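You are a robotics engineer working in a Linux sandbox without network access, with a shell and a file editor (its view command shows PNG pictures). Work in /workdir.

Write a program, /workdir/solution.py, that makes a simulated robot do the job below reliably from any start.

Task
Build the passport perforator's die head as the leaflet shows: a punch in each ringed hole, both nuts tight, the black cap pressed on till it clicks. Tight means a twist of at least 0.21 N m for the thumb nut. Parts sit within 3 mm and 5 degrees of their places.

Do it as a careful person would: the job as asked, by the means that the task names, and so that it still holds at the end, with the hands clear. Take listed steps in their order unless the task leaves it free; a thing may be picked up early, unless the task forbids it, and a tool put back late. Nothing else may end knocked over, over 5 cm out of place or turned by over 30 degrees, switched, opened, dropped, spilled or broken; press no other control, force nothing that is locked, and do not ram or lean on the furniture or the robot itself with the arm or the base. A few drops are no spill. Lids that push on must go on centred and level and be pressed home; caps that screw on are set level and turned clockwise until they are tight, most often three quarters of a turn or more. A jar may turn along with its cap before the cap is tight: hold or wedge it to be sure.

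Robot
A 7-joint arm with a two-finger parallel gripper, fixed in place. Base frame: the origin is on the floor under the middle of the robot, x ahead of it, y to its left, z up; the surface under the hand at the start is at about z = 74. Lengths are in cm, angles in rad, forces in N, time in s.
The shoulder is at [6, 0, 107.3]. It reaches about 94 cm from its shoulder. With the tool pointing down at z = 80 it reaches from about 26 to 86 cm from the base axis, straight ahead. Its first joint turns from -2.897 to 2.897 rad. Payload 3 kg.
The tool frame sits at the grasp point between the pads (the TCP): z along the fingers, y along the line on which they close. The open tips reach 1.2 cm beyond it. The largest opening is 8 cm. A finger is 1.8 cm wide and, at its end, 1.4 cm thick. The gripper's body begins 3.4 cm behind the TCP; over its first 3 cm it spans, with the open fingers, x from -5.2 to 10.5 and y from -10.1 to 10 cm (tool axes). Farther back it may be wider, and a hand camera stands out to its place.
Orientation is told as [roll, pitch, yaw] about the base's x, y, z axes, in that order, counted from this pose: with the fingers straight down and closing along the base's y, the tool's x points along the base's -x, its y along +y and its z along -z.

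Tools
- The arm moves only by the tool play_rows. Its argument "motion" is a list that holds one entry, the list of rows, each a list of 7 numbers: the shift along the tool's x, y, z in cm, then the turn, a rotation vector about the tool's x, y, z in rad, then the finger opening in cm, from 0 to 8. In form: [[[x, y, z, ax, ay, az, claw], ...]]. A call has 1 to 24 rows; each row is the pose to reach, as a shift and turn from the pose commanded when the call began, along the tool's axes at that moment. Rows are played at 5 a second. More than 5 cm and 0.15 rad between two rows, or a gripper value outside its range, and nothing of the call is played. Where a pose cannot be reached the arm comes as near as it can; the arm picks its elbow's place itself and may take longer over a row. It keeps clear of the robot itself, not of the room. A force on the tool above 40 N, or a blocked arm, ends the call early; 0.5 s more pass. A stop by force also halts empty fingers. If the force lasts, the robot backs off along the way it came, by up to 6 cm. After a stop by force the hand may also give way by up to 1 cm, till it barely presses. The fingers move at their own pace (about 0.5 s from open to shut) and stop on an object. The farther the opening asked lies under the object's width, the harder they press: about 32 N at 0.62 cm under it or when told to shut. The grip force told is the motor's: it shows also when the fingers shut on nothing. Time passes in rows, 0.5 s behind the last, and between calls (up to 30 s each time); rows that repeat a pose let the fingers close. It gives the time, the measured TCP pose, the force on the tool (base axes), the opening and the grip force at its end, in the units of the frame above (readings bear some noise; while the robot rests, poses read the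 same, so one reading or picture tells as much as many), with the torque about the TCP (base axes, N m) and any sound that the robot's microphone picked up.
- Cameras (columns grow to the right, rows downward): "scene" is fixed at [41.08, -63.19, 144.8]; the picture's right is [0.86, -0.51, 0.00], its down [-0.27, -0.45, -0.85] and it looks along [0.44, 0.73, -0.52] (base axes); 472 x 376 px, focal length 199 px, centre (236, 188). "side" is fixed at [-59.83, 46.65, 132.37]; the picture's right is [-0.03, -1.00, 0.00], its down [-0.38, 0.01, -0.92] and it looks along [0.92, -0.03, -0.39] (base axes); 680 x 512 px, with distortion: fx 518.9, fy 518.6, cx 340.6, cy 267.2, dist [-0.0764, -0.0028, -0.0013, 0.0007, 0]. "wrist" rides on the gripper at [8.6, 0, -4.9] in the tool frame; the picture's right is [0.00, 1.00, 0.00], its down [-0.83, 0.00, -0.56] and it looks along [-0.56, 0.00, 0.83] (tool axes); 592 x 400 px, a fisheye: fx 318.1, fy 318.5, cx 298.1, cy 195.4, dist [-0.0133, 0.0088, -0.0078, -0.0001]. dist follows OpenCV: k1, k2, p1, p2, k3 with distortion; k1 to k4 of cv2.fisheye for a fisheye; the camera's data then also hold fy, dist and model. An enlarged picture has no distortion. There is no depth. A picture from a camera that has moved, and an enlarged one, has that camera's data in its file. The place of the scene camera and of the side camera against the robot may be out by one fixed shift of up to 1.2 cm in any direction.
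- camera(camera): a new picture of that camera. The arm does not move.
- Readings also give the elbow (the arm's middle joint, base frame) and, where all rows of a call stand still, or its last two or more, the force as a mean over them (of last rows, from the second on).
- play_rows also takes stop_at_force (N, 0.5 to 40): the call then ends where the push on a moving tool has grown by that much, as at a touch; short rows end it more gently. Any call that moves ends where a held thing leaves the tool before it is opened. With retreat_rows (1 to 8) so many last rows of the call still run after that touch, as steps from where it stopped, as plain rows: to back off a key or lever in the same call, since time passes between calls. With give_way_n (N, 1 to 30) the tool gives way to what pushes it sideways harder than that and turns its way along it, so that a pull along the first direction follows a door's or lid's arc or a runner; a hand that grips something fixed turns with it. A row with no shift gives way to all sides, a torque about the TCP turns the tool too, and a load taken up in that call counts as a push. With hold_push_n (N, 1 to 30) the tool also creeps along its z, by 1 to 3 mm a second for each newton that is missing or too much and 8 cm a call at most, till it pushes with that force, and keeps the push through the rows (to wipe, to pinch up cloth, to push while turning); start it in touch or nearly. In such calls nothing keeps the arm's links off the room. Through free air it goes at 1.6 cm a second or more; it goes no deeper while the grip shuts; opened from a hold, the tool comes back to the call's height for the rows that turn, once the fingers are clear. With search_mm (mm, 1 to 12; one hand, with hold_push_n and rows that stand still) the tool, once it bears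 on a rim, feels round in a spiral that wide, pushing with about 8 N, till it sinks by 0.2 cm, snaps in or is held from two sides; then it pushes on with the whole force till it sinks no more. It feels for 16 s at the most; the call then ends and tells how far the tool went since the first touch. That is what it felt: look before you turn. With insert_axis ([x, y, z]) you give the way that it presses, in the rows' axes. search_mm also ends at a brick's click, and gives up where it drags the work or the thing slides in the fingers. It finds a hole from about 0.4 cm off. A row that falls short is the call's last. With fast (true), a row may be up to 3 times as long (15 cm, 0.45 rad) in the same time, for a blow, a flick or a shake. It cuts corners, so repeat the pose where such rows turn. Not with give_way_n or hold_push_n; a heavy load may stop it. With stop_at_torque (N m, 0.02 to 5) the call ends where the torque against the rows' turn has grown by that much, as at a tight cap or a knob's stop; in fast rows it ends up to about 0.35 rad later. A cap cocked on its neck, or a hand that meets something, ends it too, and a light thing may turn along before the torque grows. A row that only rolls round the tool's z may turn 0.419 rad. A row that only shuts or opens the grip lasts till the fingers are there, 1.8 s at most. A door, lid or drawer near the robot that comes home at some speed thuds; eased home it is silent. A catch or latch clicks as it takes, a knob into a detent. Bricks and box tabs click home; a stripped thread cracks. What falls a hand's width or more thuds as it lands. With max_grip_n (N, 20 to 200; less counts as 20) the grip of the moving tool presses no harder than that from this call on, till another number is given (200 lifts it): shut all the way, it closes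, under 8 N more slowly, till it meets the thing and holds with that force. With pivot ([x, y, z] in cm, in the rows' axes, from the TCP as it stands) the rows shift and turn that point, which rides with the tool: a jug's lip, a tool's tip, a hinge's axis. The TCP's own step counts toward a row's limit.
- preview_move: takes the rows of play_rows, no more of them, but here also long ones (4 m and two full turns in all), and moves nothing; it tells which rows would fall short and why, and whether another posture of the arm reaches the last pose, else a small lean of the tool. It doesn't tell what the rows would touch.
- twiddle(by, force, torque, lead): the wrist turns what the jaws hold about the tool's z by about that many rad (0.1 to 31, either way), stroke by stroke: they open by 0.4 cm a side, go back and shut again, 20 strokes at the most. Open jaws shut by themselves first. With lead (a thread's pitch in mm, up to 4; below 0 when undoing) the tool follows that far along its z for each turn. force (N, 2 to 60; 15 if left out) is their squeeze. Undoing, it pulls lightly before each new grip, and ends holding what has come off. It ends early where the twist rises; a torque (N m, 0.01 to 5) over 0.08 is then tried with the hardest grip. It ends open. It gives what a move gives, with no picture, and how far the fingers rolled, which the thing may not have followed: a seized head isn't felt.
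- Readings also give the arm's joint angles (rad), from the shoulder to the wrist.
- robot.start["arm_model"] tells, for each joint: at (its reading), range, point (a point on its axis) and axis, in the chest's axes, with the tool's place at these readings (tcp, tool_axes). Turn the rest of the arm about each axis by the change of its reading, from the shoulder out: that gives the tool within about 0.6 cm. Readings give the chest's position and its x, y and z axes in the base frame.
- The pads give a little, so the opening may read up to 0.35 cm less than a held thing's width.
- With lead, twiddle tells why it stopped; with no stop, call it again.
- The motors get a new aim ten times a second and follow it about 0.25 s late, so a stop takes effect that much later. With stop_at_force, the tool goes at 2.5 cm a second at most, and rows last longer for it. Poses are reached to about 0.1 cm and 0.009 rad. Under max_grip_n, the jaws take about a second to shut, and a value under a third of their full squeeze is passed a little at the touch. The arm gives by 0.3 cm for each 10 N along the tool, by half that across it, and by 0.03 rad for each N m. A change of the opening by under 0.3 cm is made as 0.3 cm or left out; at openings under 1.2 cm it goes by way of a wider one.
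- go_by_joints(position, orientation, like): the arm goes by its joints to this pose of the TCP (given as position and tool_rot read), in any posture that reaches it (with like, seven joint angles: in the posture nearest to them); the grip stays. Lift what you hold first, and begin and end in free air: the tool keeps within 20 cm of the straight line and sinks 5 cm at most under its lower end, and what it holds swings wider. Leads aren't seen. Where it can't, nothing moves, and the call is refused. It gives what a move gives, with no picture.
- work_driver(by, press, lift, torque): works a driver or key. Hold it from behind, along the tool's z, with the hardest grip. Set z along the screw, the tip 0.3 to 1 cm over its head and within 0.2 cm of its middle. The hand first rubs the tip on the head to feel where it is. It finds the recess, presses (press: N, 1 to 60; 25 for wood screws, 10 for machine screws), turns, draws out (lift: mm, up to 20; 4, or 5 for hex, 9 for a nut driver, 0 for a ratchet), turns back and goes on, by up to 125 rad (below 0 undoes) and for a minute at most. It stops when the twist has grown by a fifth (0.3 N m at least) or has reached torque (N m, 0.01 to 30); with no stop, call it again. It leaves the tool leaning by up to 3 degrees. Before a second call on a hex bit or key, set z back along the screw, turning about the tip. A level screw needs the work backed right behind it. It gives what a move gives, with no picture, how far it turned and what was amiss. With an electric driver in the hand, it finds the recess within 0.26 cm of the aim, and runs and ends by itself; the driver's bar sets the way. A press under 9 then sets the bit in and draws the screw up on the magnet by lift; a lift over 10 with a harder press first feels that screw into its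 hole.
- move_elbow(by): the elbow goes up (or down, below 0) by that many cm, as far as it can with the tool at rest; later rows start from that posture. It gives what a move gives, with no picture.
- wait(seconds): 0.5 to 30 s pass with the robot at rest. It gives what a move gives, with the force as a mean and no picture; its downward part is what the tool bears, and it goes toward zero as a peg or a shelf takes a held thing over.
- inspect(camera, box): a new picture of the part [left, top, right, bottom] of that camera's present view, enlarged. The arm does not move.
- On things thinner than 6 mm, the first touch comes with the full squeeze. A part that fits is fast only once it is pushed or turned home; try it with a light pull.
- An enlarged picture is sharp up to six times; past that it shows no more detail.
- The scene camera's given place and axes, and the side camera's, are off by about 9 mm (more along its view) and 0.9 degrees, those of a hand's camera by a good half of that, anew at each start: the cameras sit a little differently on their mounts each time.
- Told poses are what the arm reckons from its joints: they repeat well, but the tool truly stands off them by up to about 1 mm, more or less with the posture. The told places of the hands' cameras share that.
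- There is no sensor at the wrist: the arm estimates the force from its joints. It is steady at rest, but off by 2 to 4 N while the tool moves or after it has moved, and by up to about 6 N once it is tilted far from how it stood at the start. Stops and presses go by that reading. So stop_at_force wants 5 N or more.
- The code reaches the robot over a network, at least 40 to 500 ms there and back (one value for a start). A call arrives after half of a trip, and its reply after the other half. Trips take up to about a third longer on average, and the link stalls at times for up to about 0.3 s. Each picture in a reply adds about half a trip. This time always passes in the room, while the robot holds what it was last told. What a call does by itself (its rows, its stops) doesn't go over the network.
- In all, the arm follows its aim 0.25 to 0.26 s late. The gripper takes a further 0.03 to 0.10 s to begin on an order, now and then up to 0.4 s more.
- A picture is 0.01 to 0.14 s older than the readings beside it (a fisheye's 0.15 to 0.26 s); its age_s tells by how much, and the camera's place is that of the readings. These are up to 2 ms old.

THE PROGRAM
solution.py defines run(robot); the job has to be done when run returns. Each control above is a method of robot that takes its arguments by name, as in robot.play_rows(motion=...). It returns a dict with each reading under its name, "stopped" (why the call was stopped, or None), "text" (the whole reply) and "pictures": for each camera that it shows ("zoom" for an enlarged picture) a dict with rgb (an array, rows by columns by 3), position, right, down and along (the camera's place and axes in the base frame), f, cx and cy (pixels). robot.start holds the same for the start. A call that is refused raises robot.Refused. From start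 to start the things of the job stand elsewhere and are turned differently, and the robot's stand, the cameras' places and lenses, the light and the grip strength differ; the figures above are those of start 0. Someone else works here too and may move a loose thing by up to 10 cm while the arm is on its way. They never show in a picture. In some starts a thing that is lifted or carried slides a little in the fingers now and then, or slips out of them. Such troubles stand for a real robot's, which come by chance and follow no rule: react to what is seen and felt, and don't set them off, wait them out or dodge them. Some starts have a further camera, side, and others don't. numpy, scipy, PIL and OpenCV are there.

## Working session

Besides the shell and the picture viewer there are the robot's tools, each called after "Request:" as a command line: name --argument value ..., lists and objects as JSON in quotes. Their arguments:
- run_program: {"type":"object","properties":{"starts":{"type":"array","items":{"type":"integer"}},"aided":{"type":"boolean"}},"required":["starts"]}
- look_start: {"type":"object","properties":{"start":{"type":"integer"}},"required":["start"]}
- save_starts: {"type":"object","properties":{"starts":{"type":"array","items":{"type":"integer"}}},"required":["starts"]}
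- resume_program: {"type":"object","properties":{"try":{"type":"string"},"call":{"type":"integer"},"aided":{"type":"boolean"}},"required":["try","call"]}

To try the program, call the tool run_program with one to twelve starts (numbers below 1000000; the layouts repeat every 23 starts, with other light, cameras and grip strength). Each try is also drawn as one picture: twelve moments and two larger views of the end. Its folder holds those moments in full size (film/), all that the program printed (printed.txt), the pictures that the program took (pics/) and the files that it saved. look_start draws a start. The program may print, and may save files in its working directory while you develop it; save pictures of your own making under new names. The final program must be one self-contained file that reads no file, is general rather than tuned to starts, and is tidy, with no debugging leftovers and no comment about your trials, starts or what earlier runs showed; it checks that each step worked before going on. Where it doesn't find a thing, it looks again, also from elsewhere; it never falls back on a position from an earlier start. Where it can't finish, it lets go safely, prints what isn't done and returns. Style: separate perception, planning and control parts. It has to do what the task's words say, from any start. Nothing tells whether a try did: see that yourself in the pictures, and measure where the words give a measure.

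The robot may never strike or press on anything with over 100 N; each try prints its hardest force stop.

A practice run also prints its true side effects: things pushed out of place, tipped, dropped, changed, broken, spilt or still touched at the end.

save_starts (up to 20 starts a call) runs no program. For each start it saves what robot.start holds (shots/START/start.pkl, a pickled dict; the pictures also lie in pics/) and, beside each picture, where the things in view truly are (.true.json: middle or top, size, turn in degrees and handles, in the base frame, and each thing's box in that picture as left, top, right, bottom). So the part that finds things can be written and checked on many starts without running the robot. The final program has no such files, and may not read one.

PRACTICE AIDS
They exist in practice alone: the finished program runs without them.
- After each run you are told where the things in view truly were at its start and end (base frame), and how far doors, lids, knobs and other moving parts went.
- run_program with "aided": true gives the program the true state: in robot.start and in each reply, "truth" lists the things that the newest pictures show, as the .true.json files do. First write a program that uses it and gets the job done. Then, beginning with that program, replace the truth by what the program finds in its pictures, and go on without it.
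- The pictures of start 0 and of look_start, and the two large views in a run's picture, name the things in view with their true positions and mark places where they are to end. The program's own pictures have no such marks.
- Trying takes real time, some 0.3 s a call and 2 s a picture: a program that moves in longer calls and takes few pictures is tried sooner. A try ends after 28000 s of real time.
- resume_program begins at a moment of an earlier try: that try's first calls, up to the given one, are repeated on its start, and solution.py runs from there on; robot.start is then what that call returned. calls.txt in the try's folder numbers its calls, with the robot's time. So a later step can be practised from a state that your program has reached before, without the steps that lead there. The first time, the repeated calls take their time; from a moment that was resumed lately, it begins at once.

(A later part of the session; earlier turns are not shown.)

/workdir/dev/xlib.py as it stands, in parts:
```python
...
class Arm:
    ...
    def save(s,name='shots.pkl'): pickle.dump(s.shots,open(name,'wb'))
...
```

Request:
run_program --starts '[105,106,107,108,109,110,111,112,113,114]' --aided false

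```text
start 105: the program ran to its end; ended at 816 s after 419 calls; force stops 0; side effects: none; picture: runs/049_start105/film.png
truly, at the start (base frame, cm): die shoe middle [33.4, 52.5, 78.5], turned 140.0 degrees; die plate middle [-0.6, 60.8, 75.3], turned 27.0 degrees; punch holder middle [13.7, 45.5, 74.5], turned 38.0 degrees; backing plate middle [11.9, 82.9, 76.2], turned 125.0 degrees; die punch middle [17.4, 40.4, 75.9], turned 142.0 degrees; die punch middle [24.6, 46.0, 75.9], turned 114.0 degrees; die punch middle [21.5, 35.0, 75.9], turned -69.0 degrees; die punch middle [66.2, 26.8, 75.9], turned 115.0 degrees; die punch middle [39.5, 41.2, 75.9], turned -65.0 degrees; die punch middle [58.4, 20.6, 75.9], turned -92.0 degrees; die punch middle [45.9, 17.2, 75.9], turned -160.0 degrees; die punch middle [41.0, 11.3, 75.9], turned 166.0 degrees; urethane spring middle [36.3, 38.4, 75.2], turned -157.0 degrees; urethane spring middle [62.8, 39.7, 75.2], turned -72.0 degrees; thumb nut middle [56.6, 16.4, 74.7], turned 61.0 degrees; thumb nut middle [53.4, 10.9, 74.7], turned -169.0 degrees
truly, at the end (base frame, cm): die shoe middle [33.3, 52.5, 78.5], turned 139.0 degrees; die plate middle [33.3, 52.5, 76.1], turned -41.0 degrees; punch holder middle [33.3, 52.6, 79.4], turned -40.0 degrees; backing plate middle [33.3, 52.5, 81.7], turned 140.0 degrees; die punch middle [34.9, 51.2, 79.0], turned 52.0 degrees; die punch middle [32.1, 51.2, 79.0], turned -154.0 degrees; die punch middle [35.3, 48.5, 79.0], turned 168.0 degrees; die punch middle [28.9, 53.9, 79.0], turned -82.0 degrees; die punch middle [31.7, 53.9, 79.0], turned 19.0 degrees; die punch middle [31.3, 56.7, 79.0], turned -65.0 degrees; die punch middle [34.4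, 54.0, 79.0], turned -120.0 degrees; die punch middle [37.7, 51.2, 79.0], turned -100.0 degrees; urethane spring middle [28.0, 57.1, 77.6], turned -137.0 degrees; urethane spring middle [38.6, 48.0, 77.6], turned -55.0 degrees; thumb nut middle [38.6, 47.9, 82.2], turned -20.0 degrees; thumb nut middle [28.0, 57.0, 82.2], turned -50.0 degrees
The die head is built.

start 106: the program ran to its end; ended at 1053 s after 474 calls; force stops 0; side effects: none; picture: runs/049_start106/film.png
truly, at the start (base frame, cm): die shoe middle [66.0, 9.8, 78.5], turned -88.0 degrees; die plate middle [59.8, 30.8, 75.4], turned -123.0 degrees; punch holder middle [51.4, 7.2, 74.5], turned -5.0 degrees; backing plate middle [84.0, 37.4, 75.1], turned 30.0 degrees; die punch middle [79.4, -22.8, 75.9], turned -28.0 degrees; die punch middle [85.6, -20.3, 75.9], turned -108.0 degrees; die punch middle [60.6, -45.7, 75.9], turned 32.0 degrees; die punch middle [50.7, -23.3, 75.9], turned 137.0 degrees; die punch middle [77.9, -42.8, 75.9], turned -68.0 degrees; die punch middle [54.8, -13.1, 75.9], turned 106.0 degrees; die punch middle [58.6, -13.4, 75.9], turned -101.0 degrees; die punch middle [72.8, -39.2, 75.9], turned 79.0 degrees; urethane spring middle [58.2, -8.0, 75.2], turned -74.0 degrees; urethane spring middle [49.6, -0.4, 75.2], turned -52.0 degrees; thumb nut middle [50.3, -9.9, 74.7], turned -70.0 degrees; thumb nut middle [76.0, 1.2, 74.7], turned 152.0 degrees
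truly, at the end (base frame, cm): die shoe middle [66.0, 9.8, 78.5], turned -88.0 degrees; die plate middle [66.1, 9.8, 76.1], turned 92.0 degrees; punch holder middle [66.1, 9.9, 79.4], turned -88.0 degrees; backing plate middle [66.0, 9.8, 81.7], turned -88.0 degrees; die punch middle [67.8, 9.9, 79.0], turned -102.0 degrees; die punch middle [64.5, 5.6, 79.0], turned -112.0 degrees; die punch middle [64.3, 9.7, 79.0], turned 148.0 degrees; die punch middle [64.1, 13.9, 79.0], turned 65.0 degrees; die punch middle [68.0, 5.8, 79.0], turned -24.0 degrees; die punch middle [67.7, 14.1, 79.0], turned 157.0 degrees; die punch middle [65.9, 11.9, 79.0], turned -170.0 degrees; die punch middle [66.1, 7.7, 79.0], turned -133.0 degrees; urethane spring middle [66.2, 2.8, 77.6], turned -63.0 degrees; urethane spring middle [65.7, 16.8, 77.6], turned -49.0 degrees; thumb nut middle [65.8, 16.8, 82.2], turned -19.0 degrees; thumb nut middle [66.3, 2.8, 82.2], turned 28.0 degrees
The die head is built.

start 107: the program ran to its end; ended at 1049 s after 461 calls; force stops 0; side effects: none; picture: runs/049_start107/film.png
truly, at the start (base frame, cm): die shoe middle [47.4, 35.0, 78.5], turned -54.0 degrees; die plate middle [19.9, 42.0, 74.3], turned 111.0 degrees; punch holder middle [39.1, 24.8, 74.5], turned 144.0 degrees; backing plate middle [35.9, 67.6, 76.1], turned -167.0 degrees; die punch middle [72.0, 5.7, 75.9], turned 37.0 degrees; die punch middle [64.7, 1.8, 75.9], turned 112.0 degrees; die punch middle [57.6, 22.5, 75.9], turned 62.0 degrees; die punch middle [68.0, 9.6, 75.9], turned -99.0 degrees; die punch middle [52.2, 17.8, 75.9], turned 78.0 degrees; die punch middle [56.1, 38.1, 75.9], turned -79.0 degrees; die punch middle [64.4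, 23.1, 75.9], turned -114.0 degrees; die punch middle [80.8, 3.5, 75.9], turned 90.0 degrees; urethane spring middle [57.5, 15.2, 75.2], turned 9.0 degrees; urethane spring middle [51.6, 8.6, 75.2], turned 87.0 degrees; thumb nut middle [80.9, -11.3, 74.7], turned 66.0 degrees; thumb nut middle [45.0, 13.4, 74.7], turned 33.0 degrees
truly, at the end (base frame, cm): die shoe middle [47.5, 35.0, 78.5], turned -54.0 degrees; die plate middle [47.5, 34.9, 76.1], turned 126.0 degrees; punch holder middle [47.5, 34.9, 79.4], turned 126.0 degrees; backing plate middle [47.5, 34.9, 81.7], turned 126.0 degrees; die punch middle [48.6, 30.4, 79.0], turned -99.0 degrees; die punch middle [46.3, 36.6, 79.0], turned 139.0 degrees; die punch middle [46.5, 39.3, 79.0], turned 64.0 degrees; die punch middle [46.1, 33.9, 79.0], turned -63.0 degrees; die punch middle [43.6, 37.3, 79.0], turned 94.0 degrees; die punch middle [48.8, 33.2, 79.0], turned -43.0 degrees; die punch middle [49.0, 36.0, 79.0], turned -57.0 degrees; die punch middle [51.4, 32.6, 79.0], turned 170.0 degrees; urethane spring middle [51.7, 29.3, 77.6], turned 33.0 degrees; urethane spring middle [43.4, 40.6, 77.6], turned 118.0 degrees; thumb nut middle [51.6, 29.3, 82.2], turned 78.0 degrees; thumb nut middle [43.3, 40.6, 82.2], turned 60.0 degrees
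The die head is built.

start 108: the program ran to its end; ended at 1156 s after 555 calls; force stops 0; side effects: none; picture: runs/049_start108/film.png
truly, at the start (base frame, cm): die shoe middle [38.3, 42.4, 78.5], turned -32.0 degrees; die plate middle [16.6, 47.0, 74.3], turned 128.0 degrees; punch holder middle [32.6, 25.8, 74.5], turned 123.0 degrees; backing plate middle [28.6, 77.1, 76.0], turned 10.0 degrees; die punch middle [29.0, 55.1, 75.9], turned -177.0 degrees; die punch middle [74.9, 37.2, 75.9], turned -158.0 degrees; die punch middle [55.9, 38.1, 75.9], turned 158.0 degrees; die punch middle [52.9, 9.3, 75.9], turned -58.0 degrees; die punch middle [48.3, 32.1, 75.9], turned 62.0 degrees; die punch middle [75.7, 15.2, 75.9], turned 133.0 degrees; die punch middle [56.9, 13.0, 75.9], turned 149.0 degrees; die punch middle [61.1, 15.1, 75.9], turned -63.0 degrees; urethane spring middle [27.0, 38.1, 75.2], turned 175.0 degrees; urethane spring middle [40.2, 17.5, 75.2], turned -51.0 degrees; thumb nut middle [49.9, 24.7, 74.7], turned 169.0 degrees; thumb nut middle [50.1, 17.9, 74.7], turned 133.0 degrees
truly, at the end (base frame, cm): die shoe middle [38.3, 42.4, 78.5], turned -33.0 degrees; die plate middle [38.3, 42.4, 76.1], turned 148.0 degrees; punch holder middle [38.4, 42.4, 79.4], turned 147.0 degrees; backing plate middle [38.3, 42.4, 81.7], turned -33.0 degrees; die punch middle [40.1, 41.3, 79.0], turned 13.0 degrees; die punch middle [42.9, 41.6, 79.0], turned 110.0 degrees; die punch middle [40.9, 38.6, 79.0], turned -111.0 degrees; die punch middle [35.9, 46.2, 79.0], turned 121.0 degrees; die punch middle [37.4, 40.9, 79.0], turned -131.0 degrees; die punch middle [33.8, 43.2, 79.0], turned -133.0 degrees; die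 punch middle [36.6, 43.6, 79.0], turned 99.0 degrees; die punch middle [39.3, 43.9, 79.0], turned -5.0 degrees; urethane spring middle [44.2, 38.6, 77.6], turned -176.0 degrees; urethane spring middle [32.4, 46.2, 77.6], turned -8.0 degrees; thumb nut middle [44.2, 38.6, 82.2], turned 136.0 degrees; thumb nut middle [32.4, 46.2, 82.3], turned -131.0 degrees
The die head is built.

start 109: the program ran to its end; ended at 1270 s after 579 calls; force stops 1, the hardest at 40 N; side effects: none; picture: runs/049_start109/film.png
truly, at the start (base frame, cm): die shoe middle [34.9, 51.7, 78.5], turned -46.0 degrees; die plate middle [10.0, 56.7, 75.1], turned 22.0 degrees; punch holder middle [20.0, 44.8, 74.5], turned 57.0 degrees; backing plate middle [1.8, 76.5, 75.9], turned -39.0 degrees; die punch middle [61.7, 28.2, 75.9], turned -37.0 degrees; die punch middle [40.2, 56.4, 75.9], turned 32.0 degrees; die punch middle [21.4, 69.1, 75.9], turned -48.0 degrees; die punch middle [55.0, 24.3, 75.9], turned -157.0 degrees; die punch middle [73.8, 35.8, 75.9], turned -83.0 degrees; die punch middle [50.5, 26.0, 75.9], turned -79.0 degrees; die punch middle [40.6, 39.7, 75.9], turned -8.0 degrees; urethane spring middle [43.0, 20.0, 75.2], turned 11.0 degrees; urethane spring middle [44.1, 29.8, 75.2], turned -125.0 degrees; thumb nut middle [31.6, 31.5, 74.7], turned 24.0 degrees; thumb nut middle [28.9, 40.7, 74.7], turned -88.0 degrees; strike cap middle [39.2, 33.6, 74.9], turned 124.0 degrees
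truly, at the end (base frame, cm): die shoe middle [34.9, 51.7, 78.5], turned -46.0 degrees; die plate middle [34.9, 51.7, 76.1], turned -46.0 degrees; punch holder middle [34.9, 51.7, 79.4], turned -46.0 degrees; backing plate middle [34.9, 51.7, 81.7], turned -46.0 degrees; die punch middle [36.2, 52.9, 79.0], turned -140.0 degrees; die punch middle [33.6, 50.5, 79.0], turned 106.0 degrees; die punch middle [33.3, 56.1, 79.0], turned -64.0 degrees; die punch middle [36.4, 50.2, 79.0], turned -76.0 degrees; die punch middle [30.7, 53.6, 79.0], turned 53.0 degrees; die punch middle [39.1, 50.0, 79.0], turned -22.0 degrees; die punch middle [36.5, 47.5, 79.0], turned 45.0 degrees; urethane spring middle [30.1, 56.8, 77.6], turned 25.0 degrees; urethane spring middle [39.7, 46.7, 77.6], turned -115.0 degrees; thumb nut middle [30.0, 56.7, 82.2], turned 76.0 degrees; thumb nut middle [39.7, 46.6, 82.2], turned 131.0 degrees; strike cap middle [34.9, 51.7, 82.4], turned 138.0 degrees
The die head is built.

start 110: the program ran to its end; ended at 839 s after 436 calls; force stops 0; side effects: none; picture: runs/049_start110/film.png
truly, at the start (base frame, cm): die shoe middle [58.8, 45.3, 78.5], turned 131.0 degrees; die plate middle [20.3, 50.7, 74.6], turned 80.0 degrees; punch holder middle [31.2, 62.9, 75.9], turned -56.0 degrees; backing plate middle [44.2, 75.5, 75.1], turned 77.0 degrees; die punch middle [55.1, 29.6, 75.9], turned 142.0 degrees; die punch middle [82.0, 2.0, 75.9], turned -6.0 degrees; die punch middle [82.2, 14.5, 75.9], turned -142.0 degrees; die punch middle [48.8, 33.9, 75.9], turned 85.0 degrees; die punch middle [66.8, 23.4, 75.9], turned -151.0 degrees; die punch middle [87.0, 19.3, 75.9], turned 171.0 degrees; die punch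 middle [52.7, 35.0, 75.9], turned 139.0 degrees; die punch middle [62.5, 17.4, 75.9], turned 42.0 degrees; urethane spring middle [42.7, 46.9, 75.2], turned -91.0 degrees; urethane spring middle [48.5, 28.5, 75.2], turned 25.0 degrees; thumb nut middle [50.9, 16.2, 74.7], turned -89.0 degrees; thumb nut middle [74.3, 8.9, 74.7], turned -150.0 degrees
truly, at the end (base frame, cm): die shoe middle [58.8, 45.2, 78.5], turned 132.0 degrees; die plate middle [58.8, 45.3, 76.1], turned 131.0 degrees; punch holder middle [58.8, 45.2, 79.4], turned -48.0 degrees; backing plate middle [58.8, 45.3, 81.7], turned -49.0 degrees; die punch middle [57.3, 49.5, 79.0], turned -128.0 degrees; die punch middle [60.2, 43.7, 79.0], turned -110.0 degrees; die punch middle [60.3, 40.9, 79.0], turned -154.0 degrees; die punch middle [54.7, 47.2, 79.0], turned 159.0 degrees; die punch middle [60.1, 46.4, 79.0], turned -167.0 degrees; die punch middle [63.0, 43.4, 79.0], turned -161.0 degrees; die punch middle [57.4, 46.8, 79.0], turned -144.0 degrees; die punch middle [57.5, 44.1, 79.0], turned -17.0 degrees; urethane spring middle [63.4, 40.0, 77.6], turned -115.0 degrees; urethane spring middle [54.2, 50.4, 77.6], turned 51.0 degrees; thumb nut middle [54.1, 50.5, 82.2], turned 0.0 degrees; thumb nut middle [63.4, 40.0, 82.2], turned 105.0 degrees
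The die head is built.

start 111: the program ran to its end; ended at 911 s after 439 calls; force stops 0; side effects: none; picture: runs/049_start111/film.png
truly, at the start (base frame, cm): die shoe middle [44.7, 42.5, 78.5], turned -144.0 degrees; die plate middle [28.0, 46.2, 74.3], turned 35.0 degrees; punch holder middle [30.8, 67.7, 75.9], turned -41.0 degrees; backing plate middle [29.6, 80.6, 75.9], turned 138.0 degrees; die punch middle [33.4, 28.4, 75.9], turned 63.0 degrees; die punch middle [82.9, 11.1, 75.9], turned 1.0 degrees; die punch middle [76.0, 33.5, 75.9], turned -94.0 degrees; die punch middle [76.0, 17.8, 75.9], turned 174.0 degrees; die punch middle [62.9, 35.2, 75.9], turned 96.0 degrees; die punch middle [46.8, 28.7, 75.9], turned -31.0 degrees; die punch middle [56.7, 36.6, 75.9], turned -18.0 degrees; urethane spring middle [50.7, 56.7, 75.2], turned -46.0 degrees; urethane spring middle [50.6, 31.2, 75.2], turned -10.0 degrees; thumb nut middle [66.8, 11.7, 74.7], turned -70.0 degrees; thumb nut middle [59.0, 29.5, 74.7], turned -22.0 degrees; strike cap middle [83.0, 33.2, 74.9], turned -129.0 degrees
truly, at the end (base frame, cm): die shoe middle [44.7, 42.4, 78.5], turned -144.0 degrees; die plate middle [44.7, 42.3, 76.1], turned 36.0 degrees; punch holder middle [44.7, 42.4, 79.4], turned -144.0 degrees; backing plate middle [44.7, 42.4, 81.7], turned 36.0 degrees; die punch middle [49.2, 43.4, 79.0], turned -117.0 degrees; die punch middle [43.7, 43.8, 79.0], turned -81.0 degrees; urethane spring middle [39.1, 38.2, 77.6], turned -55.0 degrees; urethane spring middle [50.4, 46.5, 77.6], turned 5.0 degrees; thumb nut middle [39.1, 38.3, 82.2], turned -159.0 degrees; thumb nut middle [50.4, 46.5, 82.3], turned 36.0 degrees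; strike cap middle [44.7, 42.4, 82.4], turned -113.0 degrees; leaflet middle [68.7, 59.7, 87.3], turned -43.0 degrees; die plate rest middle [30.8, 67.7, 74.7], turned -41.0 degrees; punch block middle [70.7, 28.3, 75.2], turned -45.0 degrees
The die head is built.

start 112: the program ran to its end; ended at 1096 s after 500 calls; force stops 0; side effects: none; picture: runs/049_start112/film.png
truly, at the start (base frame, cm): die shoe middle [47.9, 44.0, 78.5], turned 143.0 degrees; die plate middle [23.9, 37.4, 74.3], turned -33.0 degrees; punch holder middle [33.2, 57.1, 75.9], turned -11.0 degrees; backing plate middle [44.7, 31.1, 74.8], turned 140.0 degrees; die punch middle [35.6, 20.4, 75.9], turned 54.0 degrees; die punch middle [80.6, 16.7, 75.9], turned -169.0 degrees; die punch middle [48.4, 18.3, 75.9], turned 118.0 degrees; die punch middle [60.6, 6.9, 75.9], turned 75.0 degrees; die punch middle [62.4, 12.6, 75.9], turned -137.0 degrees; die punch middle [65.4, 33.8, 75.9], turned 174.0 degrees; die punch middle [64.4, 8.3, 75.9], turned -88.0 degrees; die punch middle [73.3, 9.8, 75.9], turned -131.0 degrees; urethane spring middle [39.3, 22.4, 75.2], turned -23.0 degrees; urethane spring middle [53.6, 6.2, 75.2], turned 103.0 degrees; thumb nut middle [53.5, 22.6, 74.7], turned -59.0 degrees; thumb nut middle [92.4, 14.4, 74.7], turned 136.0 degrees
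truly, at the end (base frame, cm): die shoe middle [47.8, 44.0, 78.5], turned 143.0 degrees; die plate middle [47.8, 44.0, 76.1], turned -37.0 degrees; punch holder middle [47.8, 44.0, 79.4], turned -37.0 degrees; backing plate middle [47.8, 44.0, 81.8], turned 143.0 degrees; thumb nut middle [42.2, 48.2, 82.4], turned -160.0 degrees; thumb nut middle [53.4, 39.8, 82.3], turned 16.0 degrees; strike cap middle [47.8, 44.1, 82.6], turned -66.0 degrees; leaflet middle [63.4, 57.7, 87.3], turned -46.0 degrees; die plate rest middle [30.0, 54.1, 74.7], turned -45.0 degrees; punch block middle [70.7, 21.2, 75.2], turned -45.0 degrees
The die head is built.

start 113: the program ran to its end; ended at 902 s after 443 calls; force stops 0; side effects: none; picture: runs/049_start113/film.png
truly, at the start (base frame, cm): die shoe middle [41.7, 43.7, 78.5], turned 141.0 degrees; die plate middle [14.5, 43.7, 75.1], turned 143.0 degrees; punch holder middle [24.1, 55.1, 75.9], turned -37.0 degrees; backing plate middle [29.8, 71.5, 74.8], turned -14.0 degrees; die punch middle [39.6, 25.7, 75.9], turned 165.0 degrees; die punch middle [79.3, 24.0, 75.9], turned -100.0 degrees; die punch middle [46.1, 23.4, 75.9], turned 121.0 degrees; die punch middle [59.1, 36.6, 75.9], turned 119.0 degrees; die punch middle [51.3, 13.2, 75.9], turned -81.0 degrees; die punch middle [59.7, 15.6, 75.9], turned -32.0 degrees; die punch middle [51.1, 28.4, 75.9], turned 3.0 degrees; urethane spring middle [30.6, 26.7, 75.2], turned 121.0 degrees; urethane spring middle [36.8, 19.2, 75.2], turned 153.0 degrees; thumb nut middle [72.1, 30.6, 74.7], turned -20.0 degrees; thumb nut middle [84.7, 21.4, 74.7], turned 129.0 degrees; strike cap middle [77.0, 12.0, 74.9], turned 6.0 degrees
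truly, at the end (base frame, cm): die shoe middle [41.6, 43.5, 78.5], turned 140.0 degrees; die plate middle [41.6, 43.5, 76.1], turned 140.0 degrees; punch holder middle [41.7, 43.6, 79.4], turned -39.0 degrees; backing plate middle [41.6, 43.6, 81.7], turned -40.0 degrees; thumb nut middle [36.3, 48.0, 82.2], turned 4.0 degrees; thumb nut middle [47.0, 39.1, 82.2], turned 22.0 degrees; strike cap middle [41.6, 43.6, 82.4], turned 46.0 degrees; leaflet middle [61.6, 57.9, 87.3], turned -40.0 degrees; die plate rest middle [24.2, 55.0, 74.7], turned -36.0 degrees; punch block middle [67.2, 24.7, 75.2], turned -45.0 degrees
The die head is built.

start 114: the program ran to its end; ended at 901 s after 451 calls; force stops 0; side effects: none; picture: runs/049_start114/film.png
truly, at the start (base frame, cm): die shoe middle [56.9, 36.0, 78.5], turned -46.0 degrees; die plate middle [39.4, 28.9, 75.0], turned -113.0 degrees; punch holder middle [32.9, 52.5, 75.9], turned -62.0 degrees; backing plate middle [43.5, 62.2, 75.8], turned -155.0 degrees; die punch middle [83.7, 24.8, 75.9], turned -149.0 degrees; die punch middle [46.9, 48.7, 75.9], turned -58.0 degrees; die punch middle [74.7, 3.2, 75.9], turned -104.0 degrees; die punch middle [43.0, 19.9, 75.9], turned -14.0 degrees; die punch middle [51.7, 12.9, 75.9], turned -178.0 degrees; die punch middle [62.6, 40.7, 75.9], turned 123.0 degrees; die punch middle [90.3, 15.1, 75.9], turned 36.0 degrees; die punch middle [69.2, 4.1, 75.9], turned -29.0 degrees; urethane spring middle [49.8, 17.1, 75.2], turned 115.0 degrees; urethane spring middle [70.0, 30.8, 75.2], turned -39.0 degrees; thumb nut middle [45.6, 34.4, 75.0], turned -96.0 degrees; thumb nut middle [60.4, 10.6, 74.7], turned 16.0 degrees
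truly, at the end (base frame, cm): die shoe middle [56.9, 36.0, 78.5], turned -46.0 degrees; die plate middle [57.0, 36.0, 76.1], turned 134.0 degrees; punch holder middle [56.9, 36.0, 79.4], turned -46.0 degrees; backing plate middle [56.9, 36.0, 81.7], turned 134.0 degrees; die punch middle [58.6, 31.7, 79.0], turned -49.0 degrees; die punch middle [55.7, 34.7, 79.0], turned -127.0 degrees; die punch middle [58.3, 37.2, 79.0], turned 53.0 degrees; die punch middle [52.8, 37.7, 79.0], turned 52.0 degrees; die punch middle [55.3, 40.2, 79.0], turned 74.0 degrees; die punch middle [61.2, 34.3, 79.0], turned 43.0 degrees; die punch middle [55.5, 37.5, 79.0], turned 23.0 degrees; urethane spring middle [52.0, 41.0, 77.6], turned 149.0 degrees; urethane spring middle [61.8, 31.0, 77.6], turned 12.0 degrees; thumb nut middle [52.0, 41.0, 82.2], turned -66.0 degrees; thumb nut middle [61.7, 31.0, 82.2], turned -42.0 degrees; strike cap middle [56.9, 36.0, 82.4], turned 114.0 degrees
The die head is built.
```

```bash
cd /workdir; ls runs/049_start112 runs/049_start112/film; ls runs/049_start112/pics | wc -l; head -5 runs/049_start112/calls.txt | cut -c1-200; for s in 105 106 107 108 109 110 111 112 113 114; do echo $s $(grep -c . runs/049_start$s/calls.txt) $(grep -i -c "snap" runs/049_start$s/calls.txt) $(grep -i -c "thud" runs/049_start$s/calls.txt) $(grep -i -c "left the tool" runs/049_start$s/calls.txt); done
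```

```text
runs/049_start112:
calls.txt
film
film.png
pics
printed.txt
solution.py

runs/049_start112/film:
00_0s.png
01_34s.png
02_93s.png
03_150s.png
04_189s.png
05_267s.png
06_334s.png
07_469s.png
08_591s.png
09_818s.png
10_962s.png
11_1096s.png
246
1 0.2 s camera
2 2.6 s go_by_joints
3 2.9 s camera
4 4.8 s go_by_joints
5 5.1 s camera
105 418 0 0 0
106 474 0 0 0
107 461 0 0 0
108 555 0 0 0
109 578 0 0 0
110 436 0 0 0
111 438 0 0 0
112 500 0 0 0
113 441 0 0 0
114 451 0 0 0
```

View /workdir/runs/049_start112/film.png

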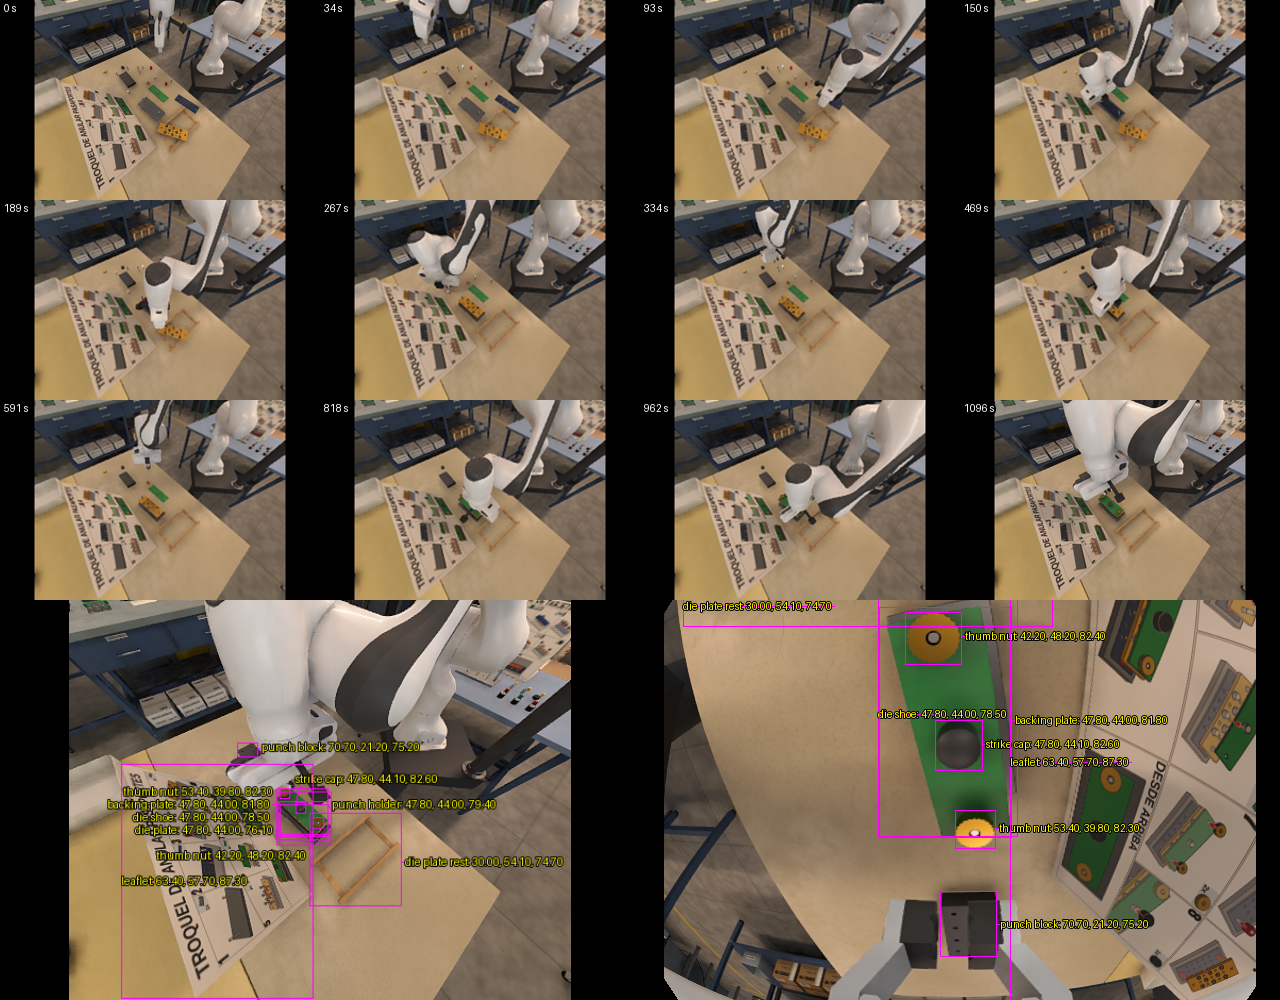

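```bash
cd /workdir; ls runs/049_start112/pics | tail -40 | tr '\n' ' '; echo; grep -n twiddle runs/049_start1{05,11,12}/calls.txt; tail -70 runs/049_start112/calls.txt | awk '{printf "%s:%s:%s ", $1,$2,substr($4,1,4)}'; cat dev/pic.py
```

```text
466_wrist.json 466_wrist.png 467_zoom.json 467_zoom.png 494_wrist.json 494_wrist.png 495_zoom.json 495_zoom.png 497_wrist.json 497_wrist.png 498_zoom.json 498_zoom.png 502_wrist.json 502_wrist.png 503_zoom.json 503_zoom.png 510_wrist.json 510_wrist.png 511_zoom.json 511_zoom.png 513_wrist.json 513_wrist.png 514_zoom.json 514_zoom.png 518_wrist.json 518_wrist.png 519_zoom.json 519_zoom.png 525_wrist.json 525_wrist.png 526_zoom.json 526_zoom.png 528_wrist.json 528_wrist.png 536_wrist.json 536_wrist.png 537_zoom.json 537_zoom.png 544_wrist.json 544_wrist.png 
runs/049_start105/calls.txt:368:368 726.2 s twiddle
runs/049_start105/calls.txt:383:383 765.8 s twiddle
runs/049_start111/calls.txt:384:384 797.0 s twiddle
runs/049_start111/calls.txt:400:400 841.8 s twiddle
runs/049_start112/calls.txt:451:451 999.1 s twiddle
runs/049_start112/calls.txt:466:466 1032.6 s twiddle
431:932.2:play 432:936.4:play 433:940.0:play 434:943.6:play 435:947.2:play 436:950.8:play 437:954.4:play 438:958.1:play 439:961.6:play 440:962.8:play 441:964.9:play 442:966.2:play 443:968.6:go_b 444:970.0:play 445:970.2:came 446:970.6:insp 447:973.6:play 448:973.9:came 449:974.3:insp 450:978.2:play 451:999.1:twid 452:1001.1:play 453:1001.4:came 454:1001.8:insp 455:1004.2:play 456:1007.2:play 457:1009.4:play 458:1010.5:play 459:1012.6:play 460:1012.9:came 461:1013.3:insp 462:1016.4:play 463:1016.7:came 464:1017.1:insp 465:1021.1:play 466:1032.6:twid 467:1034.6:play 468:1034.9:came 469:1035.2:insp 470:1039.4:play 471:1042.4:play 472:1044.5:play 473:1045.8:play 474:1047.1:play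 475:1047.5:came 476:1047.9:insp 477:1054.9:play 478:1055.2:came 479:1057.9:play 480:1061.9:play 481:1063.5:play 482:1066.1:play 483:1067.4:play 484:1072.4:play 485:1072.7:came 486:1073.1:insp 487:1074.9:play 488:1076.1:play 489:1077.3:play 490:1079.9:play 491:1081.1:play 492:1082.5:play 493:1082.8:came 494:1085.0:play 495:1086.2:play 496:1090.1:play 497:1091.5:play 498:1092.8:play 499:1093.8:play 500:1095.3:play "pic.py run call[,call...] [scale]: montage of the pictures of those calls with the fits made on them -> tmp/a.png"
import sys; sys.path.insert(0,'/workdir/dev')
from lib import *
d=glob.glob('/workdir/runs/'+sys.argv[1]+'*')[0]; L=rec.load(d); calls=[int(c) for c in sys.argv[2].split(',')]; scale=float(sys.argv[3]) if len(sys.argv)>3 else 1
S={s.name:s for s in list(NAME.values())+[LEAFLET]}; F=[]
with open(d+'/fits.pkl','rb') as f:
    while True:
        try: F.append(pickle.load(f))
        except EOFError: break
st=rec.unpack(L[1][2]); m=Mount(toolpose(L[0][2]),st['pictures']['wrist']); ims=[]
for c in calls:
    last=[r for n,kw,r,t in L[:c] if 'position' in r][-1]; p=list(rec.unpack(L[c][2])['pictures'].values())[0]; v=View(p,toolpose(last),last['finger_gap'],m); T=[]
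    for f in F:
        if c in f['views'] and f['shape'] in S and 'n' not in sys.argv[4:]: m.pose=Pose(*f['mount'][:2]); T.append(Thing(S[f['shape']],Pose(*f['pose'])))
    ims.append(draw(v,T,scale))
mont(ims,'/workdir/tmp/a.png',2 if len(ims)>1 else 1,1,[str(c) for c in calls])
```

```bash
cd /workdir; python - <<'E'
from PIL import Image, ImageDraw
d='runs/049_start112/pics/'
names=['498_zoom','503_zoom','511_zoom','514_zoom','519_zoom','526_zoom']
W=430
im=Image.new('RGB',(3*W,2*W))
for i,n in enumerate(names):
    p=Image.open(d+n+'.png').convert('RGB').resize((W,W))
    ImageDraw.Draw(p).text((4,4),n,fill=(255,0,255))
    im.paste(p,((i%3)*W,(i//3)*W))
im.save('tmp/a.png')
E
for s in 105 106 107 108 109 110 111 112 113 114; do grep -B1 twiddle runs/049_start$s/calls.txt | grep -v -- "--" | awk -v s=$s 'NR%2==1{a=$2} NR%2==0{printf "%s:%.1f ", s, $2-a}'; echo; done
```

```text
105:35.0 105:21.5 
106:33.8 106:12.1 
107:32.7 107:37.7 
108:25.5 108:25.6 
109:37.2 109:22.7 
110:36.2 110:22.3 
111:36.5 111:21.9 
112:20.9 112:11.5 
113:28.3 113:26.0 
114:23.4 114:24.7 
```

View /workdir/tmp/a.png

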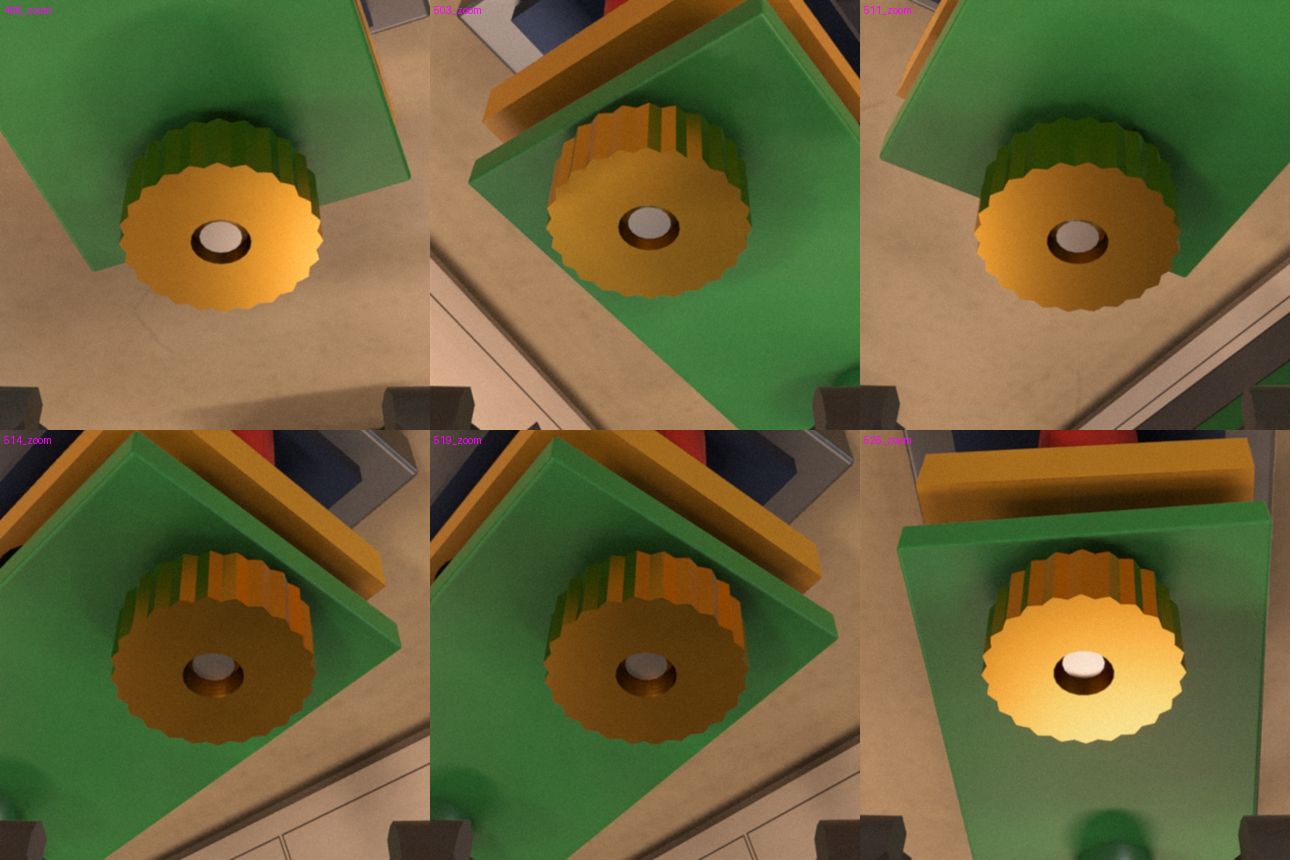

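```bash
cd /workdir; grep -n "^SEATS" -B22 -A14 src/*.py | cut -c1-190; grep -n "POST_TOP\|^BACKING_PLATE\|^PUNCH\b\|^NUT\b\|^CAP\b\|^HOLDER\|^SHOE\|^SPRING" src/20_parts.py | cut -c1-200; sed -n 330,432p runs/049_start112/calls.txt | awk '{printf "%s:%s:%s ", $1,$2,substr($4,1,4)}'; echo; ls runs/049_start112/pics/*.png | xargs -n1 basename | tail -50 | tr '\n' ' '; cat runs/049_start112/pics/544_wrist.json | head -c 700
```

```text
src/20_parts.py-258-    """
src/20_parts.py-259-    shape: Shape
src/20_parts.py-260-    base: Shape
src/20_parts.py-261-    place: tuple
src/20_parts.py-262-    entry: float
src/20_parts.py-263-    drop: float
src/20_parts.py-264-    sink: float = 0.0
src/20_parts.py-265-
src/20_parts.py-266-    def pose(self, base):
src/20_parts.py-267-        return base.pose @ Pose(self.place)
src/20_parts.py-268-
src/20_parts.py-269-    def holds(self, thing, base):
src/20_parts.py-270-        """Whether the thing sits in this seat of the base."""
src/20_parts.py-271-        def close(pose):
src/20_parts.py-272-            x, y, z = thing.pose.p - pose.p
src/20_parts.py-273-            askew = thing.pose.angle(pose) > (0.15 if self.shape.round else 0.02)
src/20_parts.py-274-            return np.hypot(x, y) < 0.3 and -0.45 - self.sink < z < 0.45 and not askew
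src/20_parts.py-275-
src/20_parts.py-276-        matching = thing.shape is self.shape and base.shape is self.base
src/20_parts.py-277-        return matching and any(map(close, alike(self.pose(base), self.shape)))
src/20_parts.py-278-
src/20_parts.py-279-
src/20_parts.py:280:SEATS = [Seat(DIE_PLATE, SHOE, (0, 0, 1.8), 7.2, 1.5),
src/20_parts.py-281-         *(Seat(SPRING, SHOE, (x, 0, 2.4), 6.6, 2.4) for x in POSTS),
src/20_parts.py-282-         Seat(HOLDER, SHOE, (0, 0, 4.9), 4.1, 0.6),
src/20_parts.py-283-         *(Seat(PUNCH, HOLDER, (*hole, -1.8), SHANK, 1.5) for hole in RINGED_HOLES),
src/20_parts.py-284-         Seat(BACKING_PLATE, SHOE, (0, 0, 6.9), 2.1, 0.0),
src/20_parts.py-285-         *(Seat(NUT, SHOE, (x, 0, 8.25), 0.75, 0.0, 0.75) for x in POSTS),
src/20_parts.py-286-         Seat(CAP, BACKING_PLATE, (0, 0, 0.7), 1.0, 0.0)]
src/20_parts.py-287-NICHES = SEATS + [Seat(PUNCH, HOLDER, (*hole, -1.8), SHANK, 1.5) for hole in HOLES if hole not in RINGED_HOLES]
src/20_parts.py-288-
src/20_parts.py-289-CAMERA_PLACE = np.array([8.6, 0, -4.9])
src/20_parts.py-290-CAMERA_AHEAD = np.array([-0.5625, 0, 0.8268])
src/20_parts.py-291-CAMERA_SLANT = 0.597
src/20_parts.py-292-
src/20_parts.py-293-
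src/20_parts.py-294-def finger_boxes(gap):
185:POST_TOP = 9.0
199:SHOE = Shape("die shoe",
203:              *(circle(r, z, x) for x in POSTS for r, z in ((0.39, 1.8), (0.39, 8.85), (0.3, POST_TOP)))],
207:HOLDER = plate("punch holder", 1.0, painted(212, 156, 60),
210:BACKING_PLATE = plate("backing plate", 0.6, painted(82, 152, 83),
212:SPRING = Shape("spring", [Cylinder(1.0, 0, 2.5)], [circle(1.0, 2.5), circle(0.45, 2.5)],
214:PUNCH = Shape("punch", [Cylinder(0.3, 0, SHANK), Cylinder(0.64, SHANK, 3.8)], [circle(0.62, 3.8)],
217:NUT = Shape("thumb nut", [Cylinder(0.8, 0, 0.5), Cylinder(1.39, 0.5, 1.5)], [circle(1.39, 1.5), circle(0.425, 1.5)],
219:CAP = Shape("cap", [Cylinder(1.4, 0, 1.6), Cylinder(0.6, 1.6, 1.9)], [circle(1.4, 1.6)], [circle(1.4, 0)],
330:699.0:play 331:699.4:came 332:703.5:play 333:703.7:came 334:708.1:play 335:708.3:came 336:715.7:play 337:716.0:came 338:718.4:play 339:722.3:play 340:724.0:play 341:726.6:play 342:727.9:play 343:730.2:play 344:730.5:came 345:733.5:play 346:734.7:play 347:735.8:play 348:739.6:play 349:744.6:play 350:746.7:play 351:748.1:play 352:748.4:came 353:757.4:play 354:758.4:play 355:758.7:came 356:762.7:play 357:766.7:play 358:767.9:play 359:770.5:play 360:771.9:play 361:776.5:play 362:777.9:play 363:779.6:go_b 364:781.0:play 365:781.3:came 366:781.7:insp 367:783.7:play 368:784.9:play 369:786.1:play 370:788.8:play 371:790.1:play 372:791.5:play 373:791.8:came 374:796.6:play 375:796.8:came 376:799.3:play 377:803.3:play 378:804.5:play 379:807.2:play 380:808.6:play 381:812.0:play 382:812.2:came 383:812.7:insp 384:814.7:play 385:815.9:play 386:817.1:play 387:818.3:play 388:819.5:play 389:822.0:play 390:823.0:play 391:824.4:play 392:824.7:came 393:827.6:play 394:827.8:came 395:828.2:insp 396:830.6:play 397:833.5:play 398:837.2:play 399:841.1:play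 400:844.8:play 401:848.8:play 402:852.4:play 403:856.9:play 404:860.5:play 405:864.5:play 406:868.0:play 407:872.1:play 408:875.7:play 409:879.7:play 410:883.3:play 411:884.5:play 412:886.2:play 413:887.7:play 414:889.7:go_b 415:891.1:play 416:891.4:came 417:891.8:insp 418:894.7:play 419:895.0:came 420:895.4:insp 421:901.6:play 422:905.6:play 423:907.2:play 424:909.5:go_b 425:911.1:play 426:914.1:play 427:917.7:play 428:921.4:play 429:925.0:play 430:928.6:play 431:932.2:play 432:936.4:play 
316_zoom.png 324_wrist.png 325_zoom.png 339_wrist.png 342_wrist.png 344_wrist.png 346_wrist.png 348_wrist.png 350_wrist.png 358_wrist.png 368_wrist.png 372_wrist.png 374_wrist.png 376_wrist.png 378_wrist.png 380_wrist.png 387_wrist.png 396_wrist.png 399_wrist.png 410_wrist.png 411_zoom.png 418_wrist.png 420_wrist.png 427_wrist.png 428_zoom.png 438_wrist.png 440_wrist.png 441_zoom.png 463_wrist.png 464_zoom.png 466_wrist.png 467_zoom.png 494_wrist.png 495_zoom.png 497_wrist.png 498_zoom.png 502_wrist.png 503_zoom.png 510_wrist.png 511_zoom.png 513_wrist.png 514_zoom.png 518_wrist.png 519_zoom.png 525_wrist.png 526_zoom.png 528_wrist.png 536_wrist.png 537_zoom.png 544_wrist.png {"position": [41.93, 50.34, 92.19], "right": [0.7351, 0.6779, 0.0007], "down": [0.5616, -0.6095, 0.5595], "along": [0.3797, -0.411, -0.8288], "f": 318.1, "cx": 298.1, "cy": 195.4, "fy": 318.5, "dist": [-0.0133, 0.0088, -0.0078, -0.0001], "model": "fisheye", "age_s": 0.19}
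```

```bash
cd /workdir; python - <<'E'
from PIL import Image, ImageDraw
d='runs/049_start112/pics/'
names=['339_wrist','358_wrist','368_wrist','372_wrist','387_wrist','396_wrist']
im=Image.new('RGB',(2*592,3*400))
for i,n in enumerate(names):
    p=Image.open(d+n+'.png').convert('RGB')
    ImageDraw.Draw(p).text((4,4),n,fill=(255,0,255))
    im.paste(p,((i%2)*592,(i//2)*400))
im.save('tmp/a.png')
E
sed -n 180,225p src/20_parts.py
```

```text
TABLE_COLOUR = (200, 175, 135)
TABLE_PAINT = painted(*TABLE_COLOUR, hue=0.08, gloss=0.4)
POSTS = (-7.0, 7.0)
POST_TOP = 9.0
SHANK = 2.8
PLATE_LENGTH, PLATE_WIDTH = 16.6, 5.6
HOLES = [(2.1 * i, 1.8 * j) for i in range(-2, 3) for j in (-1, 0, 1)]
RINGED_HOLES = [(2.1 * i, 1.8 * j) for i in range(-2, 3) for j in (-1, 0, 1) if (i + j) % 2]


def plate(name, thickness, paint, top=(), edges=(), solids=()):
    half_x, half_y = PLATE_LENGTH / 2, PLATE_WIDTH / 2
    upper, lower = ([*rectangle(half_x, half_y, z), *(circle(0.445, z, x) for x in POSTS)] for z in (thickness, 0))
    body = Box((-half_x, half_x), (-half_y, half_y), (0, thickness))
    return Shape(name, [body, *solids], [*upper, *top], [*lower, *edges], paint)


SHOE = Shape("die shoe",
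             [Box((-8.97, 8.97), (-3.97, 3.97), (0, 1.8)), *(Cylinder(0.39, 1.8, 8.85, x) for x in POSTS)],
             rectangle(8.97, 3.97, 1.8),
             [*rectangle(8.97, 3.97, 0),
              *(circle(r, z, x) for x in POSTS for r, z in ((0.39, 1.8), (0.39, 8.85), (0.3, POST_TOP)))],
             painted(119, 113, 105))
DIE_PLATE = plate("die plate", 0.6, painted(46, 53, 70, gloss=0.25),
                  *([circle(0.325, z, *hole) for hole in HOLES] for z in (0.6, 0)))
HOLDER = plate("punch holder", 1.0, painted(212, 156, 60),
               [circle(0.754 if hole in RINGED_HOLES else 0.325, 1.0, *hole) for hole in HOLES],
               [circle(r, 1.0, *hole) for hole in RINGED_HOLES for r in (0.325, 0.462)])
BACKING_PLATE = plate("backing plate", 0.6, painted(82, 152, 83),
                      edges=[circle(0.8, 0.6), circle(0.8, 1.55), circle(0.65, 1.7)], solids=[Cylinder(0.8, 0.6, 1.55)])
SPRING = Shape("spring", [Cylinder(1.0, 0, 2.5)], [circle(1.0, 2.5), circle(0.45, 2.5)],
               [circle(1.0, 0), circle(0.45, 0)], painted(186, 72, 58), count=2)
PUNCH = Shape("punch", [Cylinder(0.3, 0, SHANK), Cylinder(0.64, SHANK, 3.8)], [circle(0.62, 3.8)],
              [circle(0.64, SHANK)], painted(165, 156, 144, hue=0.115, gloss=0.1), count=8)
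EMPTY_HOLE = Shape("empty hole", [Box((-0.3, 0.3), (-0.3, 0.3), (-0.5, -0.1))], [circle(0.325, 0), circle(0.462, 0)])
NUT = Shape("thumb nut", [Cylinder(0.8, 0, 0.5), Cylinder(1.39, 0.5, 1.5)], [circle(1.39, 1.5), circle(0.425, 1.5)],
            [circle(1.39, 0.5), circle(0.8, 0), circle(0.425, 0)], painted(150, 108, 36, gloss=0.45), count=2)
CAP = Shape("cap", [Cylinder(1.4, 0, 1.6), Cylinder(0.6, 1.6, 1.9)], [circle(1.4, 1.6)], [circle(1.4, 0)],
            painted(73, 66, 60))

BLOCK = Shape("punch block", [Box((-7.2, 7.2), (-3.6, 3.6), (0, 2.4))],
              [*rectangle(7.2, 3.6, 2.4), *(circle(0.33, 2.4, x, y) for x in (-5.4, -1.8, 1.8, 5.4) for y in (-2, 2))],
              rectangle(7.2, 3.6, 0), painted(74, 68, 64), 0.6)
REST = Shape("plate rest",
```

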